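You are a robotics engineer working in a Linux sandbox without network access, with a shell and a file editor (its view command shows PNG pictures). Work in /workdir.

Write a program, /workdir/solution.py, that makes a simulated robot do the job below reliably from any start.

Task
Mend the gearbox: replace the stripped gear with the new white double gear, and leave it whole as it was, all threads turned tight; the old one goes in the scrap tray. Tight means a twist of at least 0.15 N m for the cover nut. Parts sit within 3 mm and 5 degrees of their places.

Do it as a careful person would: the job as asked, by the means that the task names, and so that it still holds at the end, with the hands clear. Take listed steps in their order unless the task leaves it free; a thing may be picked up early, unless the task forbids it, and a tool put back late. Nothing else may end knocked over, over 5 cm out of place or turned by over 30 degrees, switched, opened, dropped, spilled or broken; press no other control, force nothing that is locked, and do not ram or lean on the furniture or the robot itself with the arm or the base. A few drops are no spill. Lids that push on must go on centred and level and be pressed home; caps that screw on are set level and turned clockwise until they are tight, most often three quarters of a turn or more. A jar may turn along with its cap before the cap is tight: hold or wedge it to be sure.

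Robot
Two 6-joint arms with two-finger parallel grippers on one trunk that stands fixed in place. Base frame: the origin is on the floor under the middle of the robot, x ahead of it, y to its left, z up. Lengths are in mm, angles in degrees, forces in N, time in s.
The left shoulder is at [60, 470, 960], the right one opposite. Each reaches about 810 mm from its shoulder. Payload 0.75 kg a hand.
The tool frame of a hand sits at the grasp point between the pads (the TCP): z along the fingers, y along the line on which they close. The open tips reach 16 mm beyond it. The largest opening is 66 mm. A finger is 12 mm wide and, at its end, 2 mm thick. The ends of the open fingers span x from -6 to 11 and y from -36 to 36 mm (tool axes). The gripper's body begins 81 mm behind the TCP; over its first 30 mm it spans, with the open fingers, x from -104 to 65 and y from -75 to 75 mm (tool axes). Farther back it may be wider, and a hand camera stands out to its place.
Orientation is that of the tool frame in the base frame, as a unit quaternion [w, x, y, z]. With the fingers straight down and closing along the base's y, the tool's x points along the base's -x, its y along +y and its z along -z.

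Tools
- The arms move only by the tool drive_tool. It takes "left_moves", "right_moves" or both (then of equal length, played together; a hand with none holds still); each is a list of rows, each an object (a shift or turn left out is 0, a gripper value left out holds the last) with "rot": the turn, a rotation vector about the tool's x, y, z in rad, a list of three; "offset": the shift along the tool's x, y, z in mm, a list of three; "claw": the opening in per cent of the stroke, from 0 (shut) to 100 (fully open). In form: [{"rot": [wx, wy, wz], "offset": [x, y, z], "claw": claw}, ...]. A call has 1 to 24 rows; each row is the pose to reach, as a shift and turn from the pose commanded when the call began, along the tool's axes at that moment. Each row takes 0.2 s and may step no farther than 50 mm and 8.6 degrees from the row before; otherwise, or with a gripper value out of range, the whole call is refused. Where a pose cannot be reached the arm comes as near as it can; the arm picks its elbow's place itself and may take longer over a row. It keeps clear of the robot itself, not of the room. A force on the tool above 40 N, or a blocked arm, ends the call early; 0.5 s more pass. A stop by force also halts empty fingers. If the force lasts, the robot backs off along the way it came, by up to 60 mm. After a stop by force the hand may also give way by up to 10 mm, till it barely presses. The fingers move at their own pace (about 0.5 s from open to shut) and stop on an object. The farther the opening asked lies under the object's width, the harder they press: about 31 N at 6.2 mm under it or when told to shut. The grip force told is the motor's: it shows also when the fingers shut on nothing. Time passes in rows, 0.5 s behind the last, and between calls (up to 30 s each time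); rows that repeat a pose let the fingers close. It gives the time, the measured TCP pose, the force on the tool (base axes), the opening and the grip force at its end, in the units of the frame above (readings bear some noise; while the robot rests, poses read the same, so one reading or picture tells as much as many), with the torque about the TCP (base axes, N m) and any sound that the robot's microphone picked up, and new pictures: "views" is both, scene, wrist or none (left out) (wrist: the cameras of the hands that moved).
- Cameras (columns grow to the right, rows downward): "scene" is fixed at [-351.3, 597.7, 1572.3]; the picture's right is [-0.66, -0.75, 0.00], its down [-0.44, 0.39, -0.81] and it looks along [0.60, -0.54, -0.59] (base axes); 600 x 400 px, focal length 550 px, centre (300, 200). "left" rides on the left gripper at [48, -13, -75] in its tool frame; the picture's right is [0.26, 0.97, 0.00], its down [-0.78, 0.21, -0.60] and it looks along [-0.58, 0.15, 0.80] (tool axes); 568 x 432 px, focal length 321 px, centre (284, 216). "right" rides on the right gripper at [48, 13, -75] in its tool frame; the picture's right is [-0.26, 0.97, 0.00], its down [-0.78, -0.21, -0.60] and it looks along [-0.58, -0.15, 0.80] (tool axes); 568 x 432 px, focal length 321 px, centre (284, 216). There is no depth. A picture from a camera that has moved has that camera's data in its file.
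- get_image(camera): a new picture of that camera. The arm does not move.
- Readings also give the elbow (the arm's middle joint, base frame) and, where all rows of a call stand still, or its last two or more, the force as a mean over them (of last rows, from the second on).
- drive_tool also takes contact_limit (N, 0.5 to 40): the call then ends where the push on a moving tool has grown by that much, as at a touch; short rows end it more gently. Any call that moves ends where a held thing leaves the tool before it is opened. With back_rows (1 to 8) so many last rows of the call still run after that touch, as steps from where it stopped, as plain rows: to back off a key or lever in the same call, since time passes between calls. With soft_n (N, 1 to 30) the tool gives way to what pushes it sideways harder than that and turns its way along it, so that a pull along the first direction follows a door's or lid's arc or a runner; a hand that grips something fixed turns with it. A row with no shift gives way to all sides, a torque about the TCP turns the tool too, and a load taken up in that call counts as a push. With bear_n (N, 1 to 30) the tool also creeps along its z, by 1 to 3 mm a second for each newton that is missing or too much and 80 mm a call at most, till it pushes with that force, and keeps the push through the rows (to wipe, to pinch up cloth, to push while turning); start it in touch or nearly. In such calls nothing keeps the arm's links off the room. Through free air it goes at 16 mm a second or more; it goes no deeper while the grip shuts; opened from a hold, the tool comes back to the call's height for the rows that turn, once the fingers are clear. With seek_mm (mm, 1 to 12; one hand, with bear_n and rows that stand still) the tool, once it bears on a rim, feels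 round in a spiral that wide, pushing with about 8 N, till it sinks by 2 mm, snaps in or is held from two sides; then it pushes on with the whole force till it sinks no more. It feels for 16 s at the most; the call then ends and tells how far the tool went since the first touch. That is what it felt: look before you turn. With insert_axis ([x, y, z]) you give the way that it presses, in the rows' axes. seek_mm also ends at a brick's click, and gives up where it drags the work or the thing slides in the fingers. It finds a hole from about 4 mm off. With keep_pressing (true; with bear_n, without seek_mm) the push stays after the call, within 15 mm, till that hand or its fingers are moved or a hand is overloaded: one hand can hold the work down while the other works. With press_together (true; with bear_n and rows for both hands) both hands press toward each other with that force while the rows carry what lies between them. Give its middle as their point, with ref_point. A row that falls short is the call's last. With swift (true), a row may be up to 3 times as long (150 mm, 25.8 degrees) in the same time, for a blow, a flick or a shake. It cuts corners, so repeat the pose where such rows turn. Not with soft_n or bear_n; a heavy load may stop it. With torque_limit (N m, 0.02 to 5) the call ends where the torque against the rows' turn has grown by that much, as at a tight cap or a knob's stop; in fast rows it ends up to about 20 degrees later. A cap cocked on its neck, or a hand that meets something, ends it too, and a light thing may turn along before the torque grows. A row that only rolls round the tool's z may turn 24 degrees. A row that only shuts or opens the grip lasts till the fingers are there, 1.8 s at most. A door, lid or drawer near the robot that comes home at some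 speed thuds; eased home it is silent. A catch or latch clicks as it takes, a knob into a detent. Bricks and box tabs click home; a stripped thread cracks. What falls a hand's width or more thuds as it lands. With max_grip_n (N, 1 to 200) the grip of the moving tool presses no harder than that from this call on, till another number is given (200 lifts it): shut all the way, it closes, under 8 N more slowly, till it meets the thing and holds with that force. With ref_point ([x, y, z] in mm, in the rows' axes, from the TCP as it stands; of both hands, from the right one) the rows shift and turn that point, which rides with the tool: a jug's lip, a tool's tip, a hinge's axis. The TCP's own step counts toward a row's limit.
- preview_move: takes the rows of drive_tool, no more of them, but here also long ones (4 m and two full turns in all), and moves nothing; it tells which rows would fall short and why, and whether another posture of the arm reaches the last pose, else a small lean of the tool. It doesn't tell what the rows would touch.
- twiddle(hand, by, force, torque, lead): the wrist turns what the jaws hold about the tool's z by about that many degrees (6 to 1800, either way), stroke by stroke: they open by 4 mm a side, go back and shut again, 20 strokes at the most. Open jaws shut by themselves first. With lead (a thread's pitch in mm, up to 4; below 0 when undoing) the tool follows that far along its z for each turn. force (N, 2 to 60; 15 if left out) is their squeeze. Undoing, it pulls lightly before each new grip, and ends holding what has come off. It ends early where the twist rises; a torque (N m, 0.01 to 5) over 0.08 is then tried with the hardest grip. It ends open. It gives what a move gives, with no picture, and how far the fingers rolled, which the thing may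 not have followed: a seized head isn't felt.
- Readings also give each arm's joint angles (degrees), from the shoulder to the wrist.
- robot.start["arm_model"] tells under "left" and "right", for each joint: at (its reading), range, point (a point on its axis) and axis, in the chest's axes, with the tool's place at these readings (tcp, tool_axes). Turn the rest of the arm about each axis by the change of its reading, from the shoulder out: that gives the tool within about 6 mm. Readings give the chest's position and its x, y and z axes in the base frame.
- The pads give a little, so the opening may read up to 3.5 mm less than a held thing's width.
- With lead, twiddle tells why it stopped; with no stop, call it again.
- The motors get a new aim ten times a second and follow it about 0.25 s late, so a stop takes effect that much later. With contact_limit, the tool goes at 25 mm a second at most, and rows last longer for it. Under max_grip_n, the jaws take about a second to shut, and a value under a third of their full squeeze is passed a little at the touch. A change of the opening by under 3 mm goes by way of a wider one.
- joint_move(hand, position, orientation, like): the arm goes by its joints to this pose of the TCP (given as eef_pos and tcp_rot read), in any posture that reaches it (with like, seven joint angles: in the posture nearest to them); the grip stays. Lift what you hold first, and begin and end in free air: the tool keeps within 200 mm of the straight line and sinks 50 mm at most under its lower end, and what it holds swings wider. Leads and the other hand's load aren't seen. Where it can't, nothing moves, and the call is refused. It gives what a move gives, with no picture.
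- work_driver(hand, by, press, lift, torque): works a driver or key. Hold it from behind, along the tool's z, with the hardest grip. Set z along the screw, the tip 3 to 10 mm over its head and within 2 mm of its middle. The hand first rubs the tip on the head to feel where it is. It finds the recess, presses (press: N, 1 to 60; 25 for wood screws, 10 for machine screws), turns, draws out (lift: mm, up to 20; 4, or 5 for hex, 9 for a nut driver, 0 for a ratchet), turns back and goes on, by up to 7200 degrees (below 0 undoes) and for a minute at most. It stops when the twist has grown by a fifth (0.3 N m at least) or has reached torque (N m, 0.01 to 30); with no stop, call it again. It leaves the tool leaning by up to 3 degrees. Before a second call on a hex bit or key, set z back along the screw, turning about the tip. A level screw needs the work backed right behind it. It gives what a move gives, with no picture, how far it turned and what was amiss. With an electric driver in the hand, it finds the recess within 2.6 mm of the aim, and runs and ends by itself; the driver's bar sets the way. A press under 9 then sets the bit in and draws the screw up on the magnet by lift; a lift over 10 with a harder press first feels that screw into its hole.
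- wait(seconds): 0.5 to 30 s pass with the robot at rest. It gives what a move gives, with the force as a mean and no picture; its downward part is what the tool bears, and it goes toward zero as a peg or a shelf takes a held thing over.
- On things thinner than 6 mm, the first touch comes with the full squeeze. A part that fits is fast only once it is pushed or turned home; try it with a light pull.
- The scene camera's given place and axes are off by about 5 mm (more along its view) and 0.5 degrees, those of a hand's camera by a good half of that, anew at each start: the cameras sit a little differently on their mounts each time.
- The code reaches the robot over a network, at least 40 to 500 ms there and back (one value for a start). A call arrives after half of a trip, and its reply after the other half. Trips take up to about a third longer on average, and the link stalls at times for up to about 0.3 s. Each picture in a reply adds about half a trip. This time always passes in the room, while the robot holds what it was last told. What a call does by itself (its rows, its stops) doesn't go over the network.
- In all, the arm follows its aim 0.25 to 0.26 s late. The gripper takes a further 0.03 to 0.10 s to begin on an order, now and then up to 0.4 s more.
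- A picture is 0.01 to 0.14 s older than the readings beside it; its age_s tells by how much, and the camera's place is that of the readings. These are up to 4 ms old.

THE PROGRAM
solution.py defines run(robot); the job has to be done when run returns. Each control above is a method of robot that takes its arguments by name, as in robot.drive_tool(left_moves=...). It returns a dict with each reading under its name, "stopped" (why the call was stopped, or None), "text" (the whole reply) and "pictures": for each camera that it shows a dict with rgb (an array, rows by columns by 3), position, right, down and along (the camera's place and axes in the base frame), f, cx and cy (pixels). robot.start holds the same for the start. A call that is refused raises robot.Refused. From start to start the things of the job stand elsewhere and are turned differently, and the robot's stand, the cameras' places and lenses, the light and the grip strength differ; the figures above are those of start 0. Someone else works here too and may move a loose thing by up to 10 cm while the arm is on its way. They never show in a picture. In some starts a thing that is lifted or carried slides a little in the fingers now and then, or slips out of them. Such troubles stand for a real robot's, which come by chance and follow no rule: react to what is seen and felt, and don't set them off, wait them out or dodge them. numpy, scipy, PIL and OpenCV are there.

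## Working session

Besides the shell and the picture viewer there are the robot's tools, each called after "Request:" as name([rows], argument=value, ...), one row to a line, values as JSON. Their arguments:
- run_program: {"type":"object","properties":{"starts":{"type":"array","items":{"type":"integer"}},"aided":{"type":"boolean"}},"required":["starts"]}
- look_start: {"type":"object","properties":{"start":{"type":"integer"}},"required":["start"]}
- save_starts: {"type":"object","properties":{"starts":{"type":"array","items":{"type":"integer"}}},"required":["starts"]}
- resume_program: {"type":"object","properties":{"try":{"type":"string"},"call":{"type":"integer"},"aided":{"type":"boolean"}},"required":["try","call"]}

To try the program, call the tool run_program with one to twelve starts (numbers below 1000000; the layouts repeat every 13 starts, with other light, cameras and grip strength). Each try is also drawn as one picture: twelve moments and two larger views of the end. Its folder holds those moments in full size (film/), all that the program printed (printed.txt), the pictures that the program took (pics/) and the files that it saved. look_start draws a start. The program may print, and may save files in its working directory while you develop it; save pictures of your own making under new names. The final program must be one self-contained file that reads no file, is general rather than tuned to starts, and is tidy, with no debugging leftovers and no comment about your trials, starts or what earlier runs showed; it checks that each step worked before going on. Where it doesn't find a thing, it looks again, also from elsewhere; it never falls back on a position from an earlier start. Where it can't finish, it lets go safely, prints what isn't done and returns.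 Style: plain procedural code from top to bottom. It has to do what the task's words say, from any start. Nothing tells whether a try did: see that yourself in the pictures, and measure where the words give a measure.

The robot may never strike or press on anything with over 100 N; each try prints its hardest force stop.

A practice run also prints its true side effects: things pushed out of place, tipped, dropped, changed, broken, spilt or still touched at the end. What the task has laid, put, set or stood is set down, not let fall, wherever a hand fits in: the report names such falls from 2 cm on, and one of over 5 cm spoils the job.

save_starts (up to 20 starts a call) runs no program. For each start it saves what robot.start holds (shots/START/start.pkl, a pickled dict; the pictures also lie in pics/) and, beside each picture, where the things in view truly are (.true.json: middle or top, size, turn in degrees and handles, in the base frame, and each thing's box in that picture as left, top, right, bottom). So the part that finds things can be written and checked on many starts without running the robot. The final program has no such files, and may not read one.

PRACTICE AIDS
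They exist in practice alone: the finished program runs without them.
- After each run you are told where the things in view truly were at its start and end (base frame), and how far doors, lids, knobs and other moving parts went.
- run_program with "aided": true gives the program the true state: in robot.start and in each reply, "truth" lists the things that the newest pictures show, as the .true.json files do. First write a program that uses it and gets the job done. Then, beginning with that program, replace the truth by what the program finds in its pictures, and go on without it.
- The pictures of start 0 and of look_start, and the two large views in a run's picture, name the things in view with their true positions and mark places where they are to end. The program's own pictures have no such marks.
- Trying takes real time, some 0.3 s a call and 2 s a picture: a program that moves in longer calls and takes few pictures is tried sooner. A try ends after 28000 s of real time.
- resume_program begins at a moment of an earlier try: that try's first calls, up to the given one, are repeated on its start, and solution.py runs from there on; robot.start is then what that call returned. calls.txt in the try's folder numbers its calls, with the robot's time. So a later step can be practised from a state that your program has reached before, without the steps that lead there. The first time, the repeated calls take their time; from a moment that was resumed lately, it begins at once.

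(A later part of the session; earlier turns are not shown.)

```bash
cd /workdir/dev; cat find.py motion.py
```

```text
# ---------------------------------------------------------------- finding things in a picture

def ramp(value, low, high):
    return np.clip((value - low) / (high - low), 0, 1)


def colour_map(view, colour):
    """How much each pixel has that colour, from 0 to 1."""
    logs = np.log(view["rgb"] + 12)
    warm, yellow, light = logs[..., 0] - logs[..., 1], logs[..., 1] - logs[..., 2], logs.mean(2)
    wood = ramp(warm, 0.16, 0.24) * ramp(warm, 0.68, 0.58) * ramp(warm - yellow, -0.02, 0.05)
    light = light - np.average(light, weights=wood + 1e-6)
    return {"wood": wood, "deep wood": wood * (warm > 0.75 * np.average(warm, weights=wood + 1e-6)),
            "grey": ramp(warm, 0.22, 0.08), "pale": ramp(warm, 0.4, 0.1),
            "milky": ramp(warm, 0.4, 0.1) * ramp(light, 0, 0.6),
            "white": ramp(warm, 0.22, 0.08) * ramp(light, -0.1, 0.3) * ramp(warm + yellow, -0.45, -0.25),
            "dark": ramp(warm, 0.45, 0.25) * ramp(light, -0.15, -0.6),
            "red": ramp(warm, 0.45, 0.7) * ramp(yellow, 0.45, 0.3), "blue": ramp(warm + yellow, 0.0, -0.3),
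            "brass": ramp(yellow - warm, 0.0, 0.15)}[colour]


def from_above(view, image, xs, ys, z):
    """The image as it falls on the level z, and where that is in view."""
    pixels = project(view, np.dstack([*np.meshgrid(xs, ys, indexing="ij"), np.full((len(xs), len(ys)), z)]))
    return sample(image, pixels), sample(view["free"], pixels) > 0.9


def ring(x, radius, count):
    return circle(x, 0, 0, radius, ANY, count)[:, :2]


def grid(us, vs):
    return np.array([(u, v) for u in us for v in vs], float)


def template(name):
    """The colours of a thing as (colour, height, weight, points), and the turns at which to try them."""
    if name == "gearbox":
        us = np.linspace(-80, 80, 9)
        around = np.vstack([grid(us, (-46, 46)), grid((-98, 98), (-24, 0, 24))])
        patches = [("grey", PLATE, 1.0, grid(us, (-29, 29))), ("grey", PLATE, -0.7, around)]
        for part in STATE["fitted"] & {"left nut", "right nut"}:
            patches.append(("dark", PLATE + 56, 0.3, ring(SEATS[part][0], 6, 4)))
        if "blue gear" in STATE["fitted"]:
            patches.append(("blue", PLATE + 22, 0.5, ring(BLUE_X, 18, 8)))
        if "cover" not in STATE["fitted"]:
            patches.append(("dark", PLATE + 10, 0.15, ring(PINION_X, 8, 4)))
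        return patches, np.arange(-180, 180, 6)
    if name == "tray":
        around = np.vstack([grid((-64, 64), (-40, 0, 40)), grid((-30, 0, 30), (-74, 74))])
        inside = grid((-40, -14, 14, 40), (-50, -17, 17, 50))
        return [("red", TABLE + 20, 1.0, inside), ("red", TABLE + 20, -0.8, around)], np.arange(-90, 90, 10)
    if name == "cover":
        us = np.linspace(-81, 81, 10)
        around = np.vstack([grid(us, (-29, 29)), grid((-95, 95), (-14, -5, 5, 14))])
        inside = np.vstack([grid(us, (-15, 15)), grid((-81, 81), (-12, -4, 4, 12))])
        patches = [(colour, TABLE + 4, weight, points) for colour in ("pale", "milky")
                   for weight, points in ((0.6, inside), (-0.6, around))]
        return patches, np.arange(-90, 90, 5)
    if kind(name) == "nut":
        return [("dark", TABLE + 9, 1.0, ring(0, 6, 8)), ("dark", TABLE + 9, -1.0, ring(0, 21, 12))], [0]
    colour = {"white gear": "white", "blue gear": "blue", "stripped gear": "brass"}[name]
    return [(colour, TABLE + 10, 1.0, ring(0, 20, 16)), (colour, TABLE + 8, -1.0, ring(0, 35, 20))], [0]


def candidates(view, name, centre, within, count):
    """The places near the centre that have the thing's colours, best first, as (score, pose)."""
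    cell, border = (3.0, 40) if within > 200 else (2.0, 56)
    half = int(within / cell)
    xs, ys = (c + cell * np.arange(-half - border, half + border + 1) for c in centre[:2])
    patches, yaws = template(name)
    scores = np.zeros((len(yaws), 2 * half + 1, 2 * half + 1), np.float32)
    for colour, z, weight, points in patches:
        value, seen = from_above(view, colour_map(view, colour), xs, ys, z)
        layer = (gaussian_filter((value - 0.5) * seen, 2.0 / cell) * weight / len(points)).astype(np.float32)
        for score, yaw in zip(scores, yaws):
            for i, j in np.rint(points @ spin(yaw)[:2, :2].T / cell).astype(int) + border:
                score += layer[i:i + 2 * half + 1, j:j + 2 * half + 1]
    peaks, found = scores.max(0), []
    for _ in range(count):
        i, j = np.unravel_index(peaks.argmax(), peaks.shape)
        place = shift(xs[i + border], ys[j + border], PLATE if name == "gearbox" else TABLE)
        found.append((float(peaks[i, j]), place @ spin(yaws[scores[:, i, j].argmax()])))
        cv2.circle(peaks, (int(j), int(i)), int(20 / cell), -9.0, -1)
    return found


def has_its_colour(view, name, T):
    colour, z, _, points = template(name)[0][0]
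    pixels = project(view, apply(T, np.insert(points, 2, z - TABLE, axis=1)))
    return np.average(sample(colour_map(view, colour), pixels), weights=sample(view["free"], pixels) + 1e-6) > 0.4


def hide_part(view, name, T):
    """Masks what a held part hides. The milky cover does so only at its rim and holes, and dims the rest."""
    height = HEIGHTS[kind(name)]
    if name == "cover":
        cv2.fillConvexPoly(view["haze"], hull_of(view, apply(T, rectangle(88, 22, 4, 0, ANY)[:, :3])), 2.5)
        for us, vs in (((-88, 88), (22,)), ((-88, 88), (-22,)), ((88,), (-22, 22)), ((-88,), (-22, 22))):
            hide(view, apply(T, [(u, v, z) for u in us for v in vs for z in (0, height)]), 3)
        solids = [(x, 3.4, height) for x in (-STUD_X, MIDDLE_X, BLUE_X, STUD_X)]
    else:
        solids = [(0, 11, height)] if kind(name) == "nut" else [(0, 28, 10), (0, 10, height)]
    for x, radius, top in solids:
        hide(view, apply(T, np.vstack([circle(x, 0, z, radius, ANY)[:, :3] for z in (0, top)])), 3)


def fit_thing(view, name, T, spread):
    """The pose of a thing near T and how well it shows there, from 0 to 1."""
    turn_doubt = 7 if "gear" in name.split() else 0.1 if kind(name) == "nut" else spread[3]
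    T, share, count = fit(view, T, lambda eye: part_edges(name, eye),
                          (spread[0], spread[0], spread[1], spread[2], spread[2], turn_doubt))
    return T, share * min(1.0, count / {"nut": 30, "cover": 90}.get(kind(name), 50))


def best(fits):
    return max(fits, key=lambda item: item[1])


def locate(view, name, centre, within, least=0.62, tilt=0.5):
    """Searches a picture for a thing. Returns (merit, pose), or None."""
    found = []
    for score, guess in candidates(view, name, centre, within, 4):
        if score < (0.4 if name == "tray" else 0.15):
            continue
        if name == "gearbox" and name in STATE["where"]:
            guess = guess @ spin(180 * (abs(wrap(heading(guess) - heading(STATE["where"][name]))) > 90))
        guesses = [guess @ spin(angle) for angle in {"tray": (0, 90), "cover": (0, 180)}.get(name, (0,))]
        T, share = best(fit_thing(view, name, P, (5 if name == "tray" else 3, 4, tilt, 3)) for P in guesses)
        twins = [P for other, P in STATE["where"].items() if other != name and kind(other) == kind(name)]
        if share > least and all(apart(T, P) > 15 for P in twins):
            found.append((score + share, T))
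    return max(found, key=lambda item: item[0], default=None)


def locate_askew(view, name, centre, within):
    """Searches a picture for a gear or the cover at any height and slant. Returns (pose, share)."""
    if name == "cover":
        slants = [spin(end) @ frame(R=turn([x, 0, 0])) for end in (0, 180) for x in np.linspace(-1, 1, 5)]
    else:
        slants = [frame(R=turn([x, y, 0])) for x, y in [(0, 0), *ring(0, 0.35, 6), *ring(0, 0.7, 12)]]
    fits = []
    for level in range(0, 101, 20):
        lowered = dict(view, pose=shift(z=-level) @ view["pose"])
        for _, guess in candidates(lowered, name, centre, within, 3 if name == "cover" else 2):
            fits += [fit_thing(view, name, shift(z=level) @ guess @ P, (5, 8, 8, 4)) for P in slants]
    T, share = best(fit_thing(view, name, T, LOOSE) for T, _ in sorted(fits, key=lambda item: -item[1])[:8])
    return T, share * has_its_colour(view, name, T)


# ---------------------------------------------------------------- moving the arms
# Poses are given in a level world frame. Each arm keeps how its true pose differs from the one it reads (offset,
# lean), the pose it was last told in its own terms (aim), and how far that lies from it on the way down (lag).

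HANDS = ("left", "right")
REACH = 586.0
HIGH = 915.0
CARRY = PLATE + STUD_TOP + 46
WRIST = (0.0, 0.0, -200.0)
STILL = np.zeros(6)


class Failed(Exception):
    pass


def set_up_arms(start):
    chest = frame(start["chest position"], np.array(start["chest axes"]).T)
    for hand in HANDS:
        read = read_pose(start, hand)
        view = make_view(start["pictures"][hand])
        fingers = fit(view, read, lambda eye: finger_edges(start[hand + "_width"]), (3, 3, 3, 0.1, 0.1, 0.1))[0]
        STATE[hand] = {"aim": read, "lag": STILL, "offset": np.zeros(3), "lean": np.zeros(3),
                       "holds": None, "lost": None, "adrift": False,
                       "told mount": inv(read) @ view["pose"], "mount": inv(fingers) @ view["pose"],
                       "shoulder": apply(chest, start["arm_model"][hand]["point"][1])}


def side(hand):
    return 1 if hand == "left" else -1


def bearing(hand, P):
    out = P[:2, 3] - STATE[hand]["shoulder"][:2]
    return np.degrees(np.arctan2(out[1], out[0]))


def distance(hand, P):
    return apart(P, frame(STATE[hand]["shoulder"]))


def corrected(hand, T, way=1):
    """Takes a pose from the arm's own terms into the world's, or with way = -1 back."""
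    lean = apply(spin(bearing(hand, T)), STATE[hand]["lean"])
    return frame(T[:3, 3] + way * STATE[hand]["offset"], turn(way * lean) @ T[:3, :3])


def tool(hand):
    return corrected(hand, read_pose(STATE["reply"], hand))


def held_pose(hand):
    return tool(hand) @ STATE[hand]["grip"]


def width(hand):
    return STATE["reply"][hand + "_width"]


def push(hand):
    return STATE["reply"][hand + "_wrist_force"][2]


def twist(hand):
    return STATE["reply"][hand + "_torque"][2]


def roll(hand):
    return -side(hand) * STATE["reply"][hand + "_joint angles"][6]


def facing(T):
    """The direction in which a hand's camera looks, seen from above."""
    return np.degrees(np.arctan2(-T[0, 1], T[1, 1]))


def slant(T):
    return np.degrees(np.arccos(min(1.0, abs(T[2, 2]))))


def tool_pose(point, yaw, tilt=0.0, pad=(0, 0, 0)):
    """The pose that has the tool's point pad at the point, facing yaw, with the fingers leaning that way by tilt."""
    return frame(point) @ spin(yaw) @ frame(R=turn([0, -np.radians(tilt), 0]) @ DOWN) @ inv(frame(pad))


def stretch(hand, T):
    return np.linalg.norm(apply(corrected(hand, T, -1), WRIST) - STATE[hand]["shoulder"])


def swing_of(hand, T):
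    return abs(wrap(facing(T) - bearing(hand, T)))


def within_reach(hand, T, leeway=0):
    return stretch(hand, T) <= REACH + leeway and swing_of(hand, T) < 150 + leeway


def raised(hand, T, z):
    """The pose at that height, drawn toward the shoulder as far as the arm's length demands."""
    T = shift(z=z - T[2, 3]) @ T
    back = frame(apply(spin(bearing(hand, T)), [-2, 0, 0]))
    while stretch(hand, T) > REACH + 8:
        T = back @ T
    return T


def send(hand, rows, **options):
    """Plays rows of (step, claw) and tells why they ended early, if they did."""
    arm = STATE[hand]
    moves = [{"offset": x[:3].tolist(), "rot": x[3:].tolist(), **({} if claw is None else {"claw": claw})}
             for x, claw in rows]
    try:
        reply = STATE["reply"] = STATE["robot"].drive_tool(**{hand + "_moves": moves}, **options)
    except STATE["robot"].Refused as refusal:
        raise Failed(f"a move was refused: {refusal}")
    why = reply["stopped"] or ("out of reach" if "out of reach" in reply["text"] else None)
    read = read_pose(reply, hand)
    if why or "now the measured one" in reply["text"]:
        arm.update(aim=read, adrift=False)
    else:
        arm["aim"] = arm["aim"] @ step(rows[-1][0])
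        if "bear_n" in options:
            arm["aim"][2, 3] = read[2, 3] + arm["lag"][2] - options["bear_n"] / stiffness(hand)
            arm["adrift"] = True
    name = arm["holds"]
    if name and width(hand) < 12:
        arm.update(holds=None, lost=(name, upright(held_pose(hand), TABLE)))
        raise Failed(f"the {name} slipped out of the hand")
    return why


def follow(hand, aims, claw=None, pace=35.0, turn_pace=8.0, rest=0, **options):
    path, a = [], STATE[hand]["aim"]
    for b in aims:
        x = unstep(inv(a) @ b)
        count = int(np.ceil(max(1, np.linalg.norm(x[:3]) / pace, np.degrees(np.linalg.norm(x[3:])) / turn_pace)))
        path += [a @ step(x * (k + 1) / count) for k in range(count)]
        a = b
    path += [a] * rest
    for k in range(0, len(path), 24):
        why = send(hand, [(unstep(inv(STATE[hand]["aim"]) @ T), claw) for T in path[k:k + 24]], **options)
        if why:
            return why
    return None


def aim_for(hand, goal):
    T, lag = corrected(hand, goal, -1), STATE[hand]["lag"]
    return frame(T[:3, 3] + lag[:3], turn(lag[3:]) @ T[:3, :3])


def descend(hand, *goals, **options):
    """Goes through the goals, the last leg leading down, and notes by how much the arm trails."""
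    why = follow(hand, [aim_for(hand, goal) for goal in goals], **options)
    if why:
        raise Failed(f"the {hand} arm could not go on: {why}")
    arm, read, too_low = STATE[hand], read_pose(STATE["reply"], hand), goals[-1][2, 3] - tool(hand)[2, 3]
    if push(hand) < 6:
        arm["lag"] = np.r_[arm["aim"][:3, 3] - read[:3, 3], turn_vector(arm["aim"][:3, :3] @ read[:3, :3].T)]
    elif too_low > 0:
        arm["lag"] = arm["lag"] + [0, 0, too_low + (push(hand) - 3) / stiffness(hand), 0, 0, 0]


def play(hand):
    """How far the aim must rise, after a way down, before the shoulder's friction lets the hand follow."""
    return 0.05 * distance(hand, tool(hand))


def stiffness(hand):
    return 1.3 * (560 / distance(hand, tool(hand))) ** 2


def trail(hand):
    return STATE[hand]["aim"][2, 3] - read_pose(STATE["reply"], hand)[2, 3]


def eased(hand, above):
    """The aim, turned about the shoulder till it is that far above where the hand would begin to sink.
    The shoulder is the softest joint, so this changes the hand's push and leaves the other joints as they are."""
    arm = STATE[hand]
    depth = trail(hand) - arm["lag"][2] - above
    axis = apply(spin(bearing(hand, arm["aim"])), [0, 1, 0])
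    return about(arm["shoulder"], turn(axis * depth / distance(hand, arm["aim"]))) @ arm["aim"]


def relax(hand):
    follow(hand, [eased(hand, 0.45 * play(hand))])


def poise(hand):
    """Takes up the shoulder's play gently, so that the hand is on the point of sinking."""
    follow(hand, [eased(hand, 0)], pace=3)


def press(hand, force):
    follow(hand, [eased(hand, -force / stiffness(hand))], pace=8)


def sink(hand, depth):
    """Lets the hand down a little, or till it touches, and takes the strain off the arm."""
    level = tool(hand)[2, 3] - depth
    for _ in range(3):
        follow(hand, [eased(hand, 0.8 * (level - tool(hand)[2, 3]))], pace=8)
        if push(hand) > 6:
            break
        STATE[hand]["lag"] = np.r_[STATE[hand]["lag"][:2], trail(hand), STATE[hand]["lag"][3:]]
        if tool(hand)[2, 3] < level + max(1.2, 0.3 * depth):
            break
    relax(hand)


def lift(hand, height):
    here, taut = tool(hand), eased(hand, play(hand))
    follow(hand, [taut, frame(raised(hand, here, here[2, 3] + height)[:3, 3] - here[:3, 3]) @ taut], pace=10)


def nudge(hand, miss, swing):
    """Shifts the fingertips a little by the wrist, which follows small commands far better than the arm does."""
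    aim = STATE[hand]["aim"]
    bend = turn(np.cross(aim[:3, 2], [miss[0], miss[1], 0]) / -WRIST[2])
    follow(hand, [about(apply(aim, WRIST), bend) @ aim @ spin(-swing)])


def lower(hand, goal):
    """Comes down to a goal nearby, from farther up if need be, so that the joints' friction acts the same way."""
    room = tool(hand)[2, 3] - goal[2, 3]
    if room < 10:
        lift(hand, 22 - room)
    descend(hand, goal, pace=15)


def settle(hand, goal, across, up, round_by=10.0):
    """Brings the hand to rest within so many millimetres and degrees of the goal, and tells whether that worked."""
    for leeway in (1, 1, 1, 1, 1.3, 1.3, 1.6, 1.6, 2, 2):
        here = tool(hand)
        miss, swing = goal[:3, 3] - here[:3, 3], wrap(facing(goal) - facing(here))
        askew = np.degrees(np.linalg.norm(np.cross(goal[:3, 2], here[:3, 2])))
        if miss[2] < -6 and push(hand) > 12:
            lift(hand, 30)
            raise Failed(f"something is in the way of the {hand} hand")
        if not -9 < miss[2] < up * leeway or np.hypot(*miss[:2]) > 6 * leeway or askew > 2 * leeway or push(hand) > 8:
            lower(hand, goal)
            relax(hand)
        elif miss[2] < -up * leeway:
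            sink(hand, -miss[2])
        elif np.hypot(*miss[:2]) > across * leeway or abs(swing) > round_by * leeway:
            nudge(hand, miss, swing if abs(swing) > round_by else 0)
        else:
            return True
    return False


def from_gearbox(P):
    """The distance from the line between the studs."""
    u, v, _ = apply(inv(STATE["where"]["gearbox"]), P[:3, 3])
    return np.hypot(max(0, abs(u) - STUD_X), v)


def regain_aim(hand):
    """Bearing down shifts the commanded pose by an untold amount. A stop in free air sets it to where the hand is."""
    if STATE[hand]["adrift"]:
        follow(hand, [shift(z=-15) @ STATE[hand]["aim"]], pace=5, contact_limit=0.5)
        STATE[hand]["adrift"] = False


def travel(hand, goal, claw=None):
    """Goes up, across and down to a goal in free air. A held part goes no higher than the gearbox demands and is
    turned at the end farther from it. A stage tells what share of the way and of the wrist's turn is still to go."""
    regain_aim(hand)
    arm, here = STATE[hand], tool(hand)
    around, swing = bearing(hand, goal) - bearing(hand, here), wrap(facing(goal) - bearing(hand, goal)) + roll(hand)
    if arm["holds"]:
        z = max(goal[2, 3], CARRY + here[2, 3] - held_pose(hand)[2, 3])
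        leaving = from_gearbox(here) < from_gearbox(goal)
        stages = [(1, 1), (0.4, 1), (0.2, 0.5)] if leaving else [(0.8, 0.5), (0.6, 0)]
    else:
        z = max(goal[2, 3] + 45, HIGH * (apart(here, goal) > 15 or abs(swing + around) > 140))
        stages = [(0.5, 0.5)] if abs(swing + around) > 140 else []
    way, end, lag = [raised(hand, here, max(z, here[2, 3]))], raised(hand, goal, z), arm["lag"]
    for ahead, unturned in stages:
        T = frame((end + ahead * (way[0] - end))[:3, 3], (spin(-ahead * around - unturned * swing) @ end)[:3, :3])
        way.append(raised(hand, T, T[2, 3]))
    descend(hand, *way, end, raised(hand, goal, goal[2, 3]), claw=claw)
    if z < goal[2, 3] + 30:
        arm["lag"] = lag


def set_claw(hand, claw):
    return send(hand, [(STILL, claw)])


def rolling(angle, claw=None, pace=23.9):
    count = max(1, int(np.ceil(abs(angle) / pace)))
    return [(np.r_[0, 0, 0, 0, 0, np.radians(angle) * (k + 1) / count], claw) for k in range(count)]


def retire(hand):
    rest = tool_pose(STATE[hand]["shoulder"] * [1, 0.85, 1] + [210, 0, 40], 0)
    if np.linalg.norm(tool(hand)[:3, 3] - rest[:3, 3]) > 50:
        travel(hand, rest)


def make_room_for(hand):
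    retire("left" if hand == "right" else "right")
```

```bash
cd /workdir/dev; cat see.py; cat trace.py inject.py mk.sh
```

```text
# ---------------------------------------------------------------- keeping track of things
# A spread is the doubt about a pose: sideways and in height (mm), in tilt and in turn (degrees).

NEAR, FAR, LOOSE = (2.0, 1.2, 0.15, 1.2), (5, 2.5, 0.15, 3), (3, 5, 2.5, 2)


def place_view(hand, view):
    if hand:
        view["tool"] = corrected(hand, view["read"])
        view["pose"] = view["tool"] @ STATE[hand]["mount"]
    return view


def look(hand):
    """A picture from a hand with the fingers and what they hold masked. It also shows how that sits in the hand."""
    arm = STATE[hand]
    view = make_view(STATE["robot"].get_image(camera=hand)["pictures"][hand])
    view["read"] = view["pose"] @ inv(arm["told mount"])
    place_view(hand, view)
    for finger in (1, -1):
        hide(view, apply(view["tool"], finger_points(width(hand), finger)))
    name = arm["holds"]
    if name:
        for spread in ((1.5, 0.7, 0.4 if kind(name) == "nut" else 1.0, 0.7), (3, 3, 4, 2)):
            T, share = fit_thing(view, name, view["tool"] @ arm["grip"], spread)
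            if share > 0.6:
                arm["grip"] = inv(view["tool"]) @ T
                break
        hide_part(view, name, view["tool"] @ arm["grip"])
    return view


def look_at_scene():
    return make_view(STATE["robot"].get_image(camera="scene")["pictures"]["scene"])


def lies_askew(name, P):
    return name not in ("gearbox", "tray") and (P[2, 3] > TABLE + 35 or slant(P) > 8)


def record(name, T, view):
    """Notes where a thing is. Unless it has fallen askew, it stands upright at a known height,
    and a gross error in depth is taken out along the view."""
    level = PLATE if name == "gearbox" else TABLE
    z = np.clip(T[2, 3], level - 6, level + 6)
    ray = T[:3, 3] - view["pose"][:3, 3]
    STATE["where"][name] = T if lies_askew(name, T) else upright(frame(ray * (z - T[2, 3]) / ray[2]) @ T, z)


def sight(hand, name, spread=NEAR, view=None):
    """Looks at a thing that should be in view and tells whether it was."""
    view, known = view or look(hand), STATE["where"][name]
    T, share = fit_thing(view, name, known, LOOSE if lies_askew(name, known) else spread)
    if share < 0.6 and spread == NEAR:
        T, share = best([(T, share), fit_thing(view, name, known, FAR)])
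    if name.endswith("gear") and not has_its_colour(view, name, T):
        share = 0.0
    if share < 0.65 and name != "gearbox":
        found = locate(view, name, known[:3, 3], 120, 0.65)
        T, share = (found[1], 1.0) if found else (T, share)
    if share > 0.5:
        record(name, T, view)
    return share > 0.5


def viewpoint(hand, P, far):
    """A pose that has the place in view from that far, to one side of whatever the hand holds."""
    pad = (48 - 0.3 * far, -0.42 * far * side(hand) * bool(STATE[hand]["holds"]), 0.95 * far - 75)
    for tilt in range(0, 41, 5):
        T = tool_pose(np.maximum(P[:3, 3], [270, -999, 0]), bearing(hand, P), tilt, pad)
        if stretch(hand, T) < REACH - 10:
            break
    return T


def view_from_above(hand, P, far):
    make_room_for(hand)
    travel(hand, viewpoint(hand, P, far), None if STATE[hand]["holds"] else 100)
    return look(hand)


def search(hand, name, fallen=False):
    """Looks for a thing that is not where it was, from above that place and from around it.
    A hint from the scene camera is followed far afield only where the table was bare."""
    last = upright(STATE["where"][name], PLATE if name == "gearbox" else TABLE)
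    for x, y, within in ((0, 0, 190), (-70, 0, 190), (90, 0, 190), (0, 140, 190), (0, -140, 190), (-70, 0, 500)):
        place = shift(x, y) @ last
        view = view_from_above(hand, place, 300)
        found = locate(view, name, place[:3, 3], within)
        if fallen:
            T, share = locate_askew(view, name, place[:3, 3], 190)
            if share > max(0.7, fit_thing(view, name, found[1], NEAR)[1] + 0.06 if found else 0):
                found = (share, T)
        hint = not found and kind(name) != "nut" and locate(look_at_scene(), name, last[:3, 3], within)
        if hint and (apart(hint[1], last) < 150 or room_at(inside(bare_wood()), hint[1]) > 0):
            view = view_from_above(hand, hint[1], 300)
            found = locate(view, name, hint[1][:3, 3], 120)
        if found:
            return record(name, found[1], view)
    raise Failed(f"the {name} is nowhere to be seen")


def check(hand, name, view=None):
    """Looks at a thing that the hand has just left."""
    if not sight(hand, name, FAR, view):
        search(hand, name)


def visit(hand, name):
    """Takes a good look at a thing from above, following it if it has gone elsewhere."""
    for _ in range(3):
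        known = STATE["where"][name]
        if not sight(hand, name, FAR, view_from_above(hand, known, 270)):
            search(hand, name)
        elif apart(known, STATE["where"][name]) < 35:
            return
    raise Failed(f"there is no good view of the {name}")


def expect(hand, name, spread=NEAR):
    """Like sight, but if someone has moved the thing, it is searched for and the step has to begin anew."""
    known = STATE["where"][name]
    in_view = sight(hand, name, spread)
    if not in_view:
        lift(hand, 30)
        search(hand, name)
    moved = apart(known, STATE["where"][name])
    if name == "gearbox" and moved > 20:
        STATE["home"] = upright(STATE["where"][name] @ inv(known) @ STATE["home"], PLATE)
    if not in_view or moved > (45 if spread == FAR else 8):
        raise Failed(f"the {name} is not where it was")


def calibrate(hand):
    """The gearbox stands level at a known height, so close views of it tell how the arm's readings are off."""
    arm, leans, known = STATE[hand], [], STATE["where"]["gearbox"]
    for far in (200, 165, 190, 230, 175, 210, 160, 180):
        box = STATE["where"]["gearbox"]
        view = view_from_above(hand, shift(z=35) @ box, far)
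        found = locate(view, "gearbox", box[:3, 3], 120, 0.55, 2.5)
        if not found:
            search(hand, "gearbox")
            continue
        guesses = [found[1] @ frame(R=turn([tilt, 0, 0])) for tilt in np.radians([-3.5, 0, 3.5])]
        T = best(fit_thing(view, "gearbox", guess, LOOSE) for guess in guesses)[0]
        lean = np.cross(T[:3, 2], [0, 0, 1])
        leans.append(arm["lean"] + apply(spin(-bearing(hand, view["tool"])), lean))
        agreeing = [other for other in leans if np.degrees(np.linalg.norm(other - leans[-1])) < 0.5 + 0.2 * len(leans)]
        arm["lean"] = np.mean(agreeing, 0)
        if len(agreeing) > 0.5 * max(2, len(leans)):
            T = about(view["tool"][:3, 3], turn(lean)) @ T
            place = known if apart(known, T) < 28 else T
            arm["offset"] = np.r_[place[:2, 3], PLATE] - T[:3, 3]
            STATE["where"]["gearbox"] = upright(frame(arm["offset"]) @ T, PLATE)
            return
    raise Failed(f"the {hand} hand's pictures of the gearbox do not agree")


def find_on_table(name, tilt=0.5):
    """Searches the survey's pictures. The scene camera's place for a thing sets the frame for the arms."""
    found = [(locate(place_view(hand, view), name, (450, 0), 420, tilt=tilt if hand else 0.5), hand, view)
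             for hand, view in STATE["views"]]
    found = sorted(((*item, hand, view) for item, hand, view in found if item), key=lambda item: -item[0])
    for _, T, _, view in sorted(found, key=lambda item: name == "gearbox" and item[2] is not None):
        if apart(T, found[0][1]) < 60:
            record(name, T, view)
            return True
    return False


def survey():
    """Finds the gearbox, the new gear and the tray, and keeps the pictures as a map of the table."""
    for x, y in ((280, 200), (380, 120), (300, 330)):
        for hand in sorted(HANDS, key=lambda h: tool(h)[1, 3] * side(h)):
            for tilt in (20, 0):
                follow(hand, [aim_for(hand, tool_pose([x, side(hand) * y, 1040], 0, tilt))], claw=100)
                STATE["views"].append((hand, look(hand)))
            retire(hand)
        STATE["views"].append((None, look_at_scene()))
        if "gearbox" not in STATE["where"]:
            if not find_on_table("gearbox", 2.0):
                continue
            for hand in HANDS[::-1]:
                calibrate(hand)
            STATE["home"] = STATE["where"]["gearbox"]
        if all([name in STATE["where"] or find_on_table(name) for name in ("white gear", "tray")]):
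            return
        for hand in HANDS:
            retire(hand)
    raise Failed("could not find the gearbox, the white gear and the tray")


# ---------------------------------------------------------------- room on the table

MAP_X, MAP_Y, CELL = np.arange(120.0, 700, 4), np.arange(-640.0, 640, 4), 4.0


def footprint(name):
    half = {"gearbox": (88, 36), "tray": (50, 60), "cover": (88, 22)}.get(name)
    if half:
        return grid(np.linspace(-half[0], half[0], 9), np.linspace(-half[1], half[1], 3))
    return ring(0, 11 if kind(name) == "nut" else 28, 12)


def cells(P, points):
    return np.rint((points @ P[:2, :2].T + P[:2, 3] - [MAP_X[0], MAP_Y[0]]) / CELL).astype(np.int32)


def leads(view):
    """Marks the thin dark or red lines that run over the wood."""
    patch = np.ones((7, 7), np.uint8)
    darker = cv2.morphologyEx(np.log(view["rgb"][..., 1] + 12), cv2.MORPH_BLACKHAT, patch)
    on_wood = cv2.morphologyEx(colour_map(view, "wood"), cv2.MORPH_CLOSE, patch)
    lines = (darker > 0.2) & (cv2.erode(on_wood, patch) > 0.4)
    return cv2.dilate(lines.astype(np.uint8), patch[:3, :3])


def bare_wood():
    bare, crossed = np.zeros((2, len(MAP_X), len(MAP_Y)), np.uint8)
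    for hand, view in STATE["views"]:
        wood, seen = from_above(place_view(hand, view), colour_map(view, "wood"), MAP_X, MAP_Y, TABLE)
        bare |= cv2.erode(((wood > 0.4) & seen).astype(np.uint8), np.ones((3, 3), np.uint8))
        if hand:
            crossed |= (from_above(view, leads(view), MAP_X, MAP_Y, TABLE)[0] > 0.3) & seen
    return cv2.morphologyEx(bare, cv2.MORPH_CLOSE, np.ones((2, 2), np.uint8)) & (1 - crossed)


def table_top():
    """The hull of what is clearly wood in all the hands' pictures of it, less a border that may be the table's side."""
    top, shown, doubtful = np.zeros((3, len(MAP_X), len(MAP_Y)), np.uint8)
    for hand, view in STATE["views"]:
        if hand:
            wood, seen = from_above(place_view(hand, view), colour_map(view, "deep wood"), MAP_X, MAP_Y, TABLE)
            shown |= seen
            doubtful |= seen & (wood < 0.5)
    wide = cv2.morphologyEx(shown - doubtful, cv2.MORPH_OPEN, np.ones((5, 5), np.uint8))
    cv2.fillConvexPoly(top, cv2.convexHull(cv2.findNonZero(wide)), 1)
    return cv2.erode(top, cv2.getStructuringElement(cv2.MORPH_ELLIPSE, (11, 11)))


def inside(area):
    """For each cell, the distance to the nearest one outside the area."""
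    return CELL * cv2.distanceTransform(np.pad(area, 1), cv2.DIST_L2, 5)[1:-1, 1:-1]


def clearance(free, ignored):
    """For each cell, the distance to the nearest one that is not free or lies under a known thing."""
    free = free.copy()
    for name, P in [item for item in STATE["where"].items() if item[0] != ignored] + STATE["blocked"]:
        cv2.fillConvexPoly(free, cv2.convexHull(cells(P, footprint(name))[:, ::-1].copy()), 0)
    return inside(free)


def room_at(room, P, points=((0.0, 0.0),)):
    i, j = np.clip(cells(P, np.array(points)), 0, np.array(room.shape) - 1).T
    return room[i, j].min()


# ---- dev tracing
import pickle, copy, re
np.set_printoptions(precision=1, suppress=True, linewidth=220)
LOG = []
SHOWN = ('gearbox frame', 'cover nut', 'gearbox cover', 'blue gear', 'stripped gear', 'white double gear', 'scrap tray', 'pinion')
def say(*a):
    with open('trace.txt', 'a') as f: print(*a, file=f)
def snapshot(): return copy.deepcopy({k: v for k, v in STATE.items() if k not in ('robot', 'last_fit', 'reply', 'views', 'map')})
class Tracer:
    def __init__(s, robot): s.r = robot; s.start = robot.start; s.Refused = robot.Refused; s.n = 0; s.truth = robot.start.get('truth')
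    def __getattr__(s, name):
        def call(**kw):
            r = getattr(s.r, name)(**kw); s.n += 1
            if r.get('truth'): s.truth = r['truth']
            LOG.append((s.n, name, kw, r, snapshot(), STATE.get('reply') if name == 'get_image' else None))
            return r
        return call
def dump():
    with open('log.pkl', 'wb') as f: pickle.dump((STATE['robot'].start, LOG), f)
_send = send
def send(hand, rows, **options):
    why = _send(hand, rows, **options); r = STATE['reply']; T = read_pose(r, hand); e = unstep(T @ inv(STATE[hand]['aim']))
    extra = [l for l in r['text'].split('\n') if not l.startswith(('time_s', 'left_', 'right_', 'chest', 'pictures', 'stopped')) and 'joints allow' not in l]
    import sys
    fr = sys._getframe(1); names = []
    while fr and len(names) < 3:
        if fr.f_code.co_name not in ('follow', 'descend'): names.append(fr.f_code.co_name)
        fr = fr.f_back
    say('%3d t=%.0f %s %s' % (STATE['robot'].n, r['time_s'], hand[0], '<'.join(names[:2])), tool(hand)[:3, 3], 'off', T[:3, 3] - STATE[hand]['aim'][:3, 3], 'F', r[hand + '_wrist_force'], r[hand + '_torque'][2], 'w', r[hand + '_width'], r[hand + '_grasp_force'], 'roll', roll(hand), (why or '').replace('; the commanded pose is now the measured one', ''), extra or '')
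    return why
def things(name): return [t for t in STATE['robot'].truth or [] if t['name'] == name and 'centre' in t]
def seen(*names):
    say('      truth', '; '.join('%s %d %d %d y%d t%d' % (t['name'][-5:], *t['centre'], t['yaw'], t['tilt']) for t in STATE['robot'].truth or [] if t['name'] in (names or SHOWN) and 'centre' in t))
TN = {'gearbox': 'gearbox frame', 'white gear': 'white double gear', 'cover': 'gearbox cover', 'tray': 'scrap tray', 'left nut': 'cover nut', 'right nut': 'cover nut'}
def near_truth(name, P, tag):
    ts = sorted(things(TN.get(name, name)), key=lambda t: np.hypot(*(np.array(t['centre'][:2]) - P[:2, 3])))
    return ' '.join('%s(%d %d %d y%d t%d)' % (tag, *t['centre'], t['yaw'], t['tilt']) for t in ts[:1])
def _wrap_sight():
    global record, fit_thing, run, attempt, print, calibrate, new_grip, settle
    _record, _fit, _run, _attempt, _print, _calibrate, _settle = record, fit_thing, run, attempt, print, calibrate, settle
    def fit_thing(view, name, T, spread):
        r = _fit(view, name, T, spread); STATE.setdefault('shares', []).append('%s %.2f' % (name[:2], r[1]))
        import sys
        if sys._getframe(1).f_code.co_name in ('new_grip', 'take_off') or sys._getframe(3).f_code.co_name == 'calibrate' and spread == LOOSE:
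            d = inv(T) @ r[0]
            say('    #%d' % STATE['robot'].n, sys._getframe(1).f_code.co_name, name, 'd', d[:3, 3], 'tilt', np.degrees(np.cross([0, 0, 1], r[0][:3, 2]))[:2], 'in tool', (inv(view['tool']) @ r[0])[:3, 3], 'slack %.1f' % STATE['slack'].get(name, 0), STATE.pop('shares', [])[-2:], near_truth(name, T, 'T'), near_truth('gearbox', T, 'B') if name != 'gearbox' else '')
        return r
    def record(name, T, view):
        _record(name, T, view); P = STATE['where'][name]; held = ''
        for hand in HANDS:
            n = STATE[hand]['holds']
            if n:
                H = held_pose(hand); held = 'grip %s' % STATE[hand]['grip'][:3, 3]
                if name == 'gearbox':
                    rel = inv(seat(n, SEATS[n][1])) @ H; held += ' rel %s tilt %s' % (rel[:3, 3], np.degrees(np.cross([0, 0, 1], rel[:3, 2]))[:2]) + (' yaw %.1f' % heading(rel) if n == 'cover' else '')
                held += ' ' + near_truth(n, H, 'H')
        say('    #%d' % STATE['robot'].n, name, P[:3, 3], '%.1f' % heading(P), STATE.pop('shares', [])[-2:], near_truth(name, P, 'T'), held)
    def calibrate(hand):
        _calibrate(hand); say('  calibrated', hand, np.degrees(STATE[hand]['lean']), STATE[hand]['offset'])
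    def settle(hand, goal, *a):
        before = goal[:3, 3] - tool(hand)[:3, 3]; n = STATE['robot'].n; r = _settle(hand, goal, *a)
        if STATE['robot'].n > n: say('      settled', r, before, '->', goal[:3, 3] - tool(hand)[:3, 3], 'slant %.1f swing %.1f' % (np.degrees(np.linalg.norm(np.cross(goal[:3, 2], tool(hand)[:3, 2]))), wrap(facing(goal) - facing(tool(hand)))))
        return r
    global recover
    _recover = recover
    def recover(hand):
        say('----- recover', STATE[hand]['lost'][0], STATE[hand]['lost'][1][:3, 3])
        try: _recover(hand)
        finally: say('      fitted', sorted(STATE['fitted']), STATE['slack'], STATE.get('shares')); seen()
    def attempt(action, *a):
        say('=====', action.__name__, *a); r = _attempt(action, *a); seen(); return r
    def print(*a, **k):
        if not k: say('!!!!!', *a, STATE.pop('shares', [])[-6:])
        _print(*a, **k)
    def run(robot):
        try: _run(Tracer(robot))
        finally: dump()
_wrap_sight()

# ---- dev: lets parts go near the gearbox
import random, sys
PLAN = {'armed': False, 'rng': None}
_send_t = send
def send(hand, rows, **options):
    name = STATE[hand]['holds']; fr = sys._getframe(1); names = []
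    while fr and len(names) < 5: names.append(fr.f_code.co_name); fr = fr.f_back
    if PLAN['armed'] and name and kind(name) != 'nut' and 'travel' in names and not options:
        aim = STATE[hand]['aim']; grip = STATE[hand]['grip']; lag = STATE[hand]['lag']
        Ps = [frame(-lag[:3]) @ corrected(hand, aim @ step(x)) @ grip for x, _ in rows]
        zone = [k for k, P in enumerate(Ps) if apart(P, seat(name)) > 6 and from_gearbox(P) < 75]
        if zone:
            k = PLAN['rng'].choice(zone); PLAN['armed'] = False
            say('----- inject', name, 'row', k, 'of', len(rows), 'zone', len(zone), 'rel', (inv(STATE['where']['gearbox']) @ Ps[k])[:3, 3])
            STATE[hand]['holds'] = None
            _send_t(hand, [(x, 100 if j > k else None) for j, (x, _) in enumerate((rows + rows[-1:] * 2)[:min(24, k + 3)])])
            STATE[hand]['lost'] = (name, upright(held_pose(hand), TABLE))
            STATE['robot'].wait(seconds=1); look_at_scene(); seen()
            raise Failed(f'the {name} was let go')
    return _send_t(hand, rows, **options)

def run(robot):
    robot = Tracer(robot); PLAN['rng'] = random.Random(int(robot.start['left_eef_pos'][0] * 1000 + robot.start['right_eef_pos'][1] * 77))
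    STATE.update(robot=robot, reply=robot.start, where={}, views=[], blocked=[],
                 slack=dict.fromkeys(NUTS, 0.0), fitted={*NUTS, "cover", "blue gear", "stripped gear"})
    set_up_arms(robot.start)
    try:
        survey()
        for name in NUTS: attempt(remove, name)
        for _ in range(3):
            for action, name in ((remove, 'cover'), (remove, 'blue gear'), (refit, 'blue gear'), (refit, 'cover')):
                PLAN['armed'] = name == 'cover' or PLAN['rng'].random() < 0.5
                attempt(action, name)
                if STATE['reply']['time_s'] > 800: return
    except Failed as trouble:
        print('Stopped:', trouble); look_at_scene(); seen()
    finally: dump()
#!/bin/sh
cd /workdir; cat dev/core.py dev/models.py dev/find.py dev/motion.py dev/see.py dev/job.py "$@" > solution.py; python -m py_compile solution.py && echo built; python -m pyflakes solution.py 2>/dev/null
```

```bash
cd /workdir; for s in 140 141 142 143 144 145 146 147 148 149; do echo "== $s"; grep -n '!!!!!\|-----' runs/033_start$s/trace.txt | cut -c1-200 | head -24; done
```

```text
== 140
195:----- inject cover row 2 of 22 zone 4 rel [ 27.9 -15.4  99.5]
198:!!!!! Once more: the cover was let go []
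199:----- recover cover [414.4 -85.9 720. ]
225:!!!!! Once more: the cover slipped out of the hand ['co 0.27', 'co 0.25']
226:----- recover cover [356.    3.7 720. ]
238:!!!!! Once more: the left arm could not go on: stopped in row 2 (left hand): the force on the tool passed its limit at 47 N (the readings are from after the stop); the commanded pose is now the me
239:----- recover cover [356.    3.7 720. ]
252:!!!!! Once more: the left arm could not go on: stopped in row 2 (left hand): the force on the tool passed its limit at 45 N (the readings are from after the stop); the commanded pose is now the me
253:----- recover cover [356.    3.7 720. ]
266:!!!!! Stopped: the left arm could not go on: stopped in row 2 (left hand): the force on the tool passed its limit at 56 N (the readings are from after the stop); the commanded pose is now the meas
== 141
204:----- inject cover row 4 of 14 zone 4 rel [ 95.9  12.6 100. ]
207:!!!!! Once more: the cover was let go []
208:----- recover cover [ 328.  -248.1  720. ]
264:----- inject blue gear row 11 of 15 zone 3 rel [20.5 48.6 99.5]
267:!!!!! Once more: the blue gear was let go ['bl 0.81']
268:----- recover blue gear [ 366.9 -140.6  720. ]
303:!!!!! Once more: the fingers missed the blue gear []
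310:!!!!! Once more: the blue gear is not where it was []
335:!!!!! Once more: the fingers missed the blue gear []
360:!!!!! Stopped: the fingers missed the blue gear []
== 142
211:----- inject cover row 5 of 24 zone 4 rel [-126.    26.1   99.7]
214:!!!!! Once more: the cover was let go []
215:----- recover cover [348.2 251.4 720. ]
294:!!!!! Once more: the left hand does not settle at the cover []
295:----- recover cover [348.2 251.4 720. ]
346:!!!!! Once more: the blue gear has not come free ['bl 0.49', 'bl 0.85', 'ge 0.87']
419:!!!!! Once more: the left hand does not settle at the gearbox []
492:!!!!! Once more: the left hand does not settle at the gearbox []
565:!!!!! Once more: the left hand does not settle at the gearbox []
638:!!!!! Stopped: the left hand does not settle at the gearbox []
== 143
195:----- inject cover row 4 of 24 zone 4 rel [-90.2 -24.6  99.2]
198:!!!!! Once more: the cover was let go []
199:----- recover cover [443.3 206.  720. ]
223:----- inject blue gear row 6 of 16 zone 5 rel [-141.6  -26.2   99.6]
226:!!!!! Once more: the blue gear was let go []
227:----- recover blue gear [463.  254.9 720. ]
245:!!!!! Once more: the blue gear is not where it was []
255:!!!!! Once more: the blue gear is not where it was []
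266:!!!!! Once more: the blue gear is not where it was []
273:!!!!! Once more: the blue gear is not where it was []
283:!!!!! Stopped: the blue gear is not where it was []
== 144
173:----- inject cover row 2 of 11 zone 3 rel [-0.7 25.2 98. ]
176:!!!!! Once more: the cover was let go []
177:----- recover cover [393.6  51.2 720. ]
188:!!!!! Once more: the left arm could not go on: stopped in row 2 (left hand): the force on the tool passed its limit at 46 N (the readings are from after the stop); the commanded pose is now the me
189:----- recover cover [393.6  51.2 720. ]
200:!!!!! Once more: the left arm could not go on: stopped in row 2 (left hand): the force on the tool passed its limit at 65 N (the readings are from after the stop); the commanded pose is now the me
201:----- recover cover [393.6  51.2 720. ]
212:!!!!! Once more: the left arm could not go on: stopped in row 2 (left hand): the force on the tool passed its limit at 58 N (the readings are from after the stop); the commanded pose is now the me
213:----- recover cover [393.6  51.2 720. ]
224:!!!!! Stopped: the left arm could not go on: stopped in row 2 (left hand): the force on the tool passed its limit at 40 N (the readings are from after the stop); the commanded pose is now the meas
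== 145
217:----- inject cover row 3 of 16 zone 4 rel [-67.2 -13.6  99.6]
220:!!!!! Once more: the cover was let go []
221:----- recover cover [411.8 172.6 720. ]
238:!!!!! Once more: the cover is nowhere to be seen ['co 0.38', 'co 0.49', 'co 0.43', 'co 0.41', 'co 0.43', 'co 0.43']
246:!!!!! Once more: the cover is nowhere to be seen ['co 0.37', 'co 0.50', 'co 0.44', 'co 0.42', 'co 0.42', 'co 0.43']
254:!!!!! Once more: the cover is nowhere to be seen ['co 0.34', 'co 0.47', 'co 0.44', 'co 0.41', 'co 0.43', 'co 0.44']
262:!!!!! Stopped: the cover is nowhere to be seen ['co 0.38', 'co 0.48', 'co 0.43', 'co 0.41', 'co 0.43', 'co 0.43']
== 146
195:----- inject cover row 2 of 16 zone 4 rel [ 32.1 -11.   98.7]
198:!!!!! Once more: the cover was let go []
199:----- recover cover [ 381.5 -134.9  720. ]
240:----- inject blue gear row 7 of 13 zone 4 rel [139.3 -28.6  99.1]
243:!!!!! Once more: the blue gear was let go ['bl 0.81']
244:----- recover blue gear [ 401.7 -140.4  720. ]
292:!!!!! Once more: the right arm could not go on: stopped in row 2 (right hand): the force on the tool passed its limit at 48 N (the readings are from after the stop); the commanded pose is now the 
296:!!!!! Once more: the right arm could not go on: stopped in row 2 (right hand): the force on the tool passed its limit at 48 N (the readings are from after the stop); the commanded pose is now the 
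300:!!!!! Once more: the right arm could not go on: stopped in row 3 (right hand): the force on the tool passed its limit at 40 N (the readings are from after the stop); the commanded pose is now the 
306:!!!!! Once more: the right arm could not go on: stopped in row 2 (right hand): the force on the tool passed its limit at 40 N (the readings are from after the stop); the commanded pose is now the 
310:!!!!! Stopped: the right arm could not go on: stopped in row 3 (right hand): the force on the tool passed its limit at 40 N (the readings are from after the stop); the commanded pose is now the me
== 147
156:----- inject cover row 4 of 24 zone 4 rel [-94.  -30.8  99.1]
159:!!!!! Once more: the cover was let go []
160:----- recover cover [315.8 347.6 720. ]
174:!!!!! Once more: the cover is nowhere to be seen ['co 0.36', 'co 0.41', 'co 0.34', 'co 0.31', 'co 0.34', 'co 0.27']
175:----- recover cover [315.8 347.6 720. ]
189:!!!!! Once more: the cover is nowhere to be seen ['co 0.34', 'co 0.33', 'co 0.36', 'co 0.40', 'co 0.24', 'co 0.22']
190:----- recover cover [315.8 347.6 720. ]
204:!!!!! Once more: the cover is nowhere to be seen ['co 0.32', 'co 0.40', 'co 0.34', 'co 0.30', 'co 0.24', 'co 0.21']
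205:----- recover cover [315.8 347.6 720. ]
219:!!!!! Stopped: the cover is nowhere to be seen ['co 0.34', 'co 0.32', 'co 0.37', 'co 0.40', 'co 0.23', 'co 0.21']
== 148
178:----- inject cover row 2 of 16 zone 4 rel [-30.7 -11.8  99.6]
181:!!!!! Once more: the cover was let go []
182:----- recover cover [390.  104.9 720. ]
196:!!!!! Once more: the cover is nowhere to be seen ['co 0.47', 'co 0.59', 'co 0.55', 'co 0.51', 'co 0.47', 'co 0.43']
205:!!!!! Once more: the cover is nowhere to be seen ['co 0.47', 'co 0.58', 'co 0.55', 'co 0.51', 'co 0.47', 'co 0.43']
214:!!!!! Once more: the cover is nowhere to be seen ['co 0.46', 'co 0.58', 'co 0.55', 'co 0.51', 'co 0.47', 'co 0.45']
223:!!!!! Stopped: the cover is nowhere to be seen ['co 0.47', 'co 0.59', 'co 0.55', 'co 0.51', 'co 0.48', 'co 0.44']
== 149
197:----- inject cover row 3 of 19 zone 4 rel [-63.3  16.6  98.6]
200:!!!!! Once more: the cover was let go []
201:----- recover cover [379.2 146.7 720. ]
244:----- inject blue gear row 12 of 17 zone 5 rel [-65.9  29.8  98.4]
247:!!!!! Once more: the blue gear was let go ['bl 0.79']
248:----- recover blue gear [403.9  25.8 720. ]
294:!!!!! Once more: the cover is not where it was []
301:!!!!! Once more: the cover is not where it was []
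308:!!!!! Once more: the cover is not where it was []
316:!!!!! Once more: the cover is not where it was []
323:!!!!! Stopped: the cover is not where it was []
```

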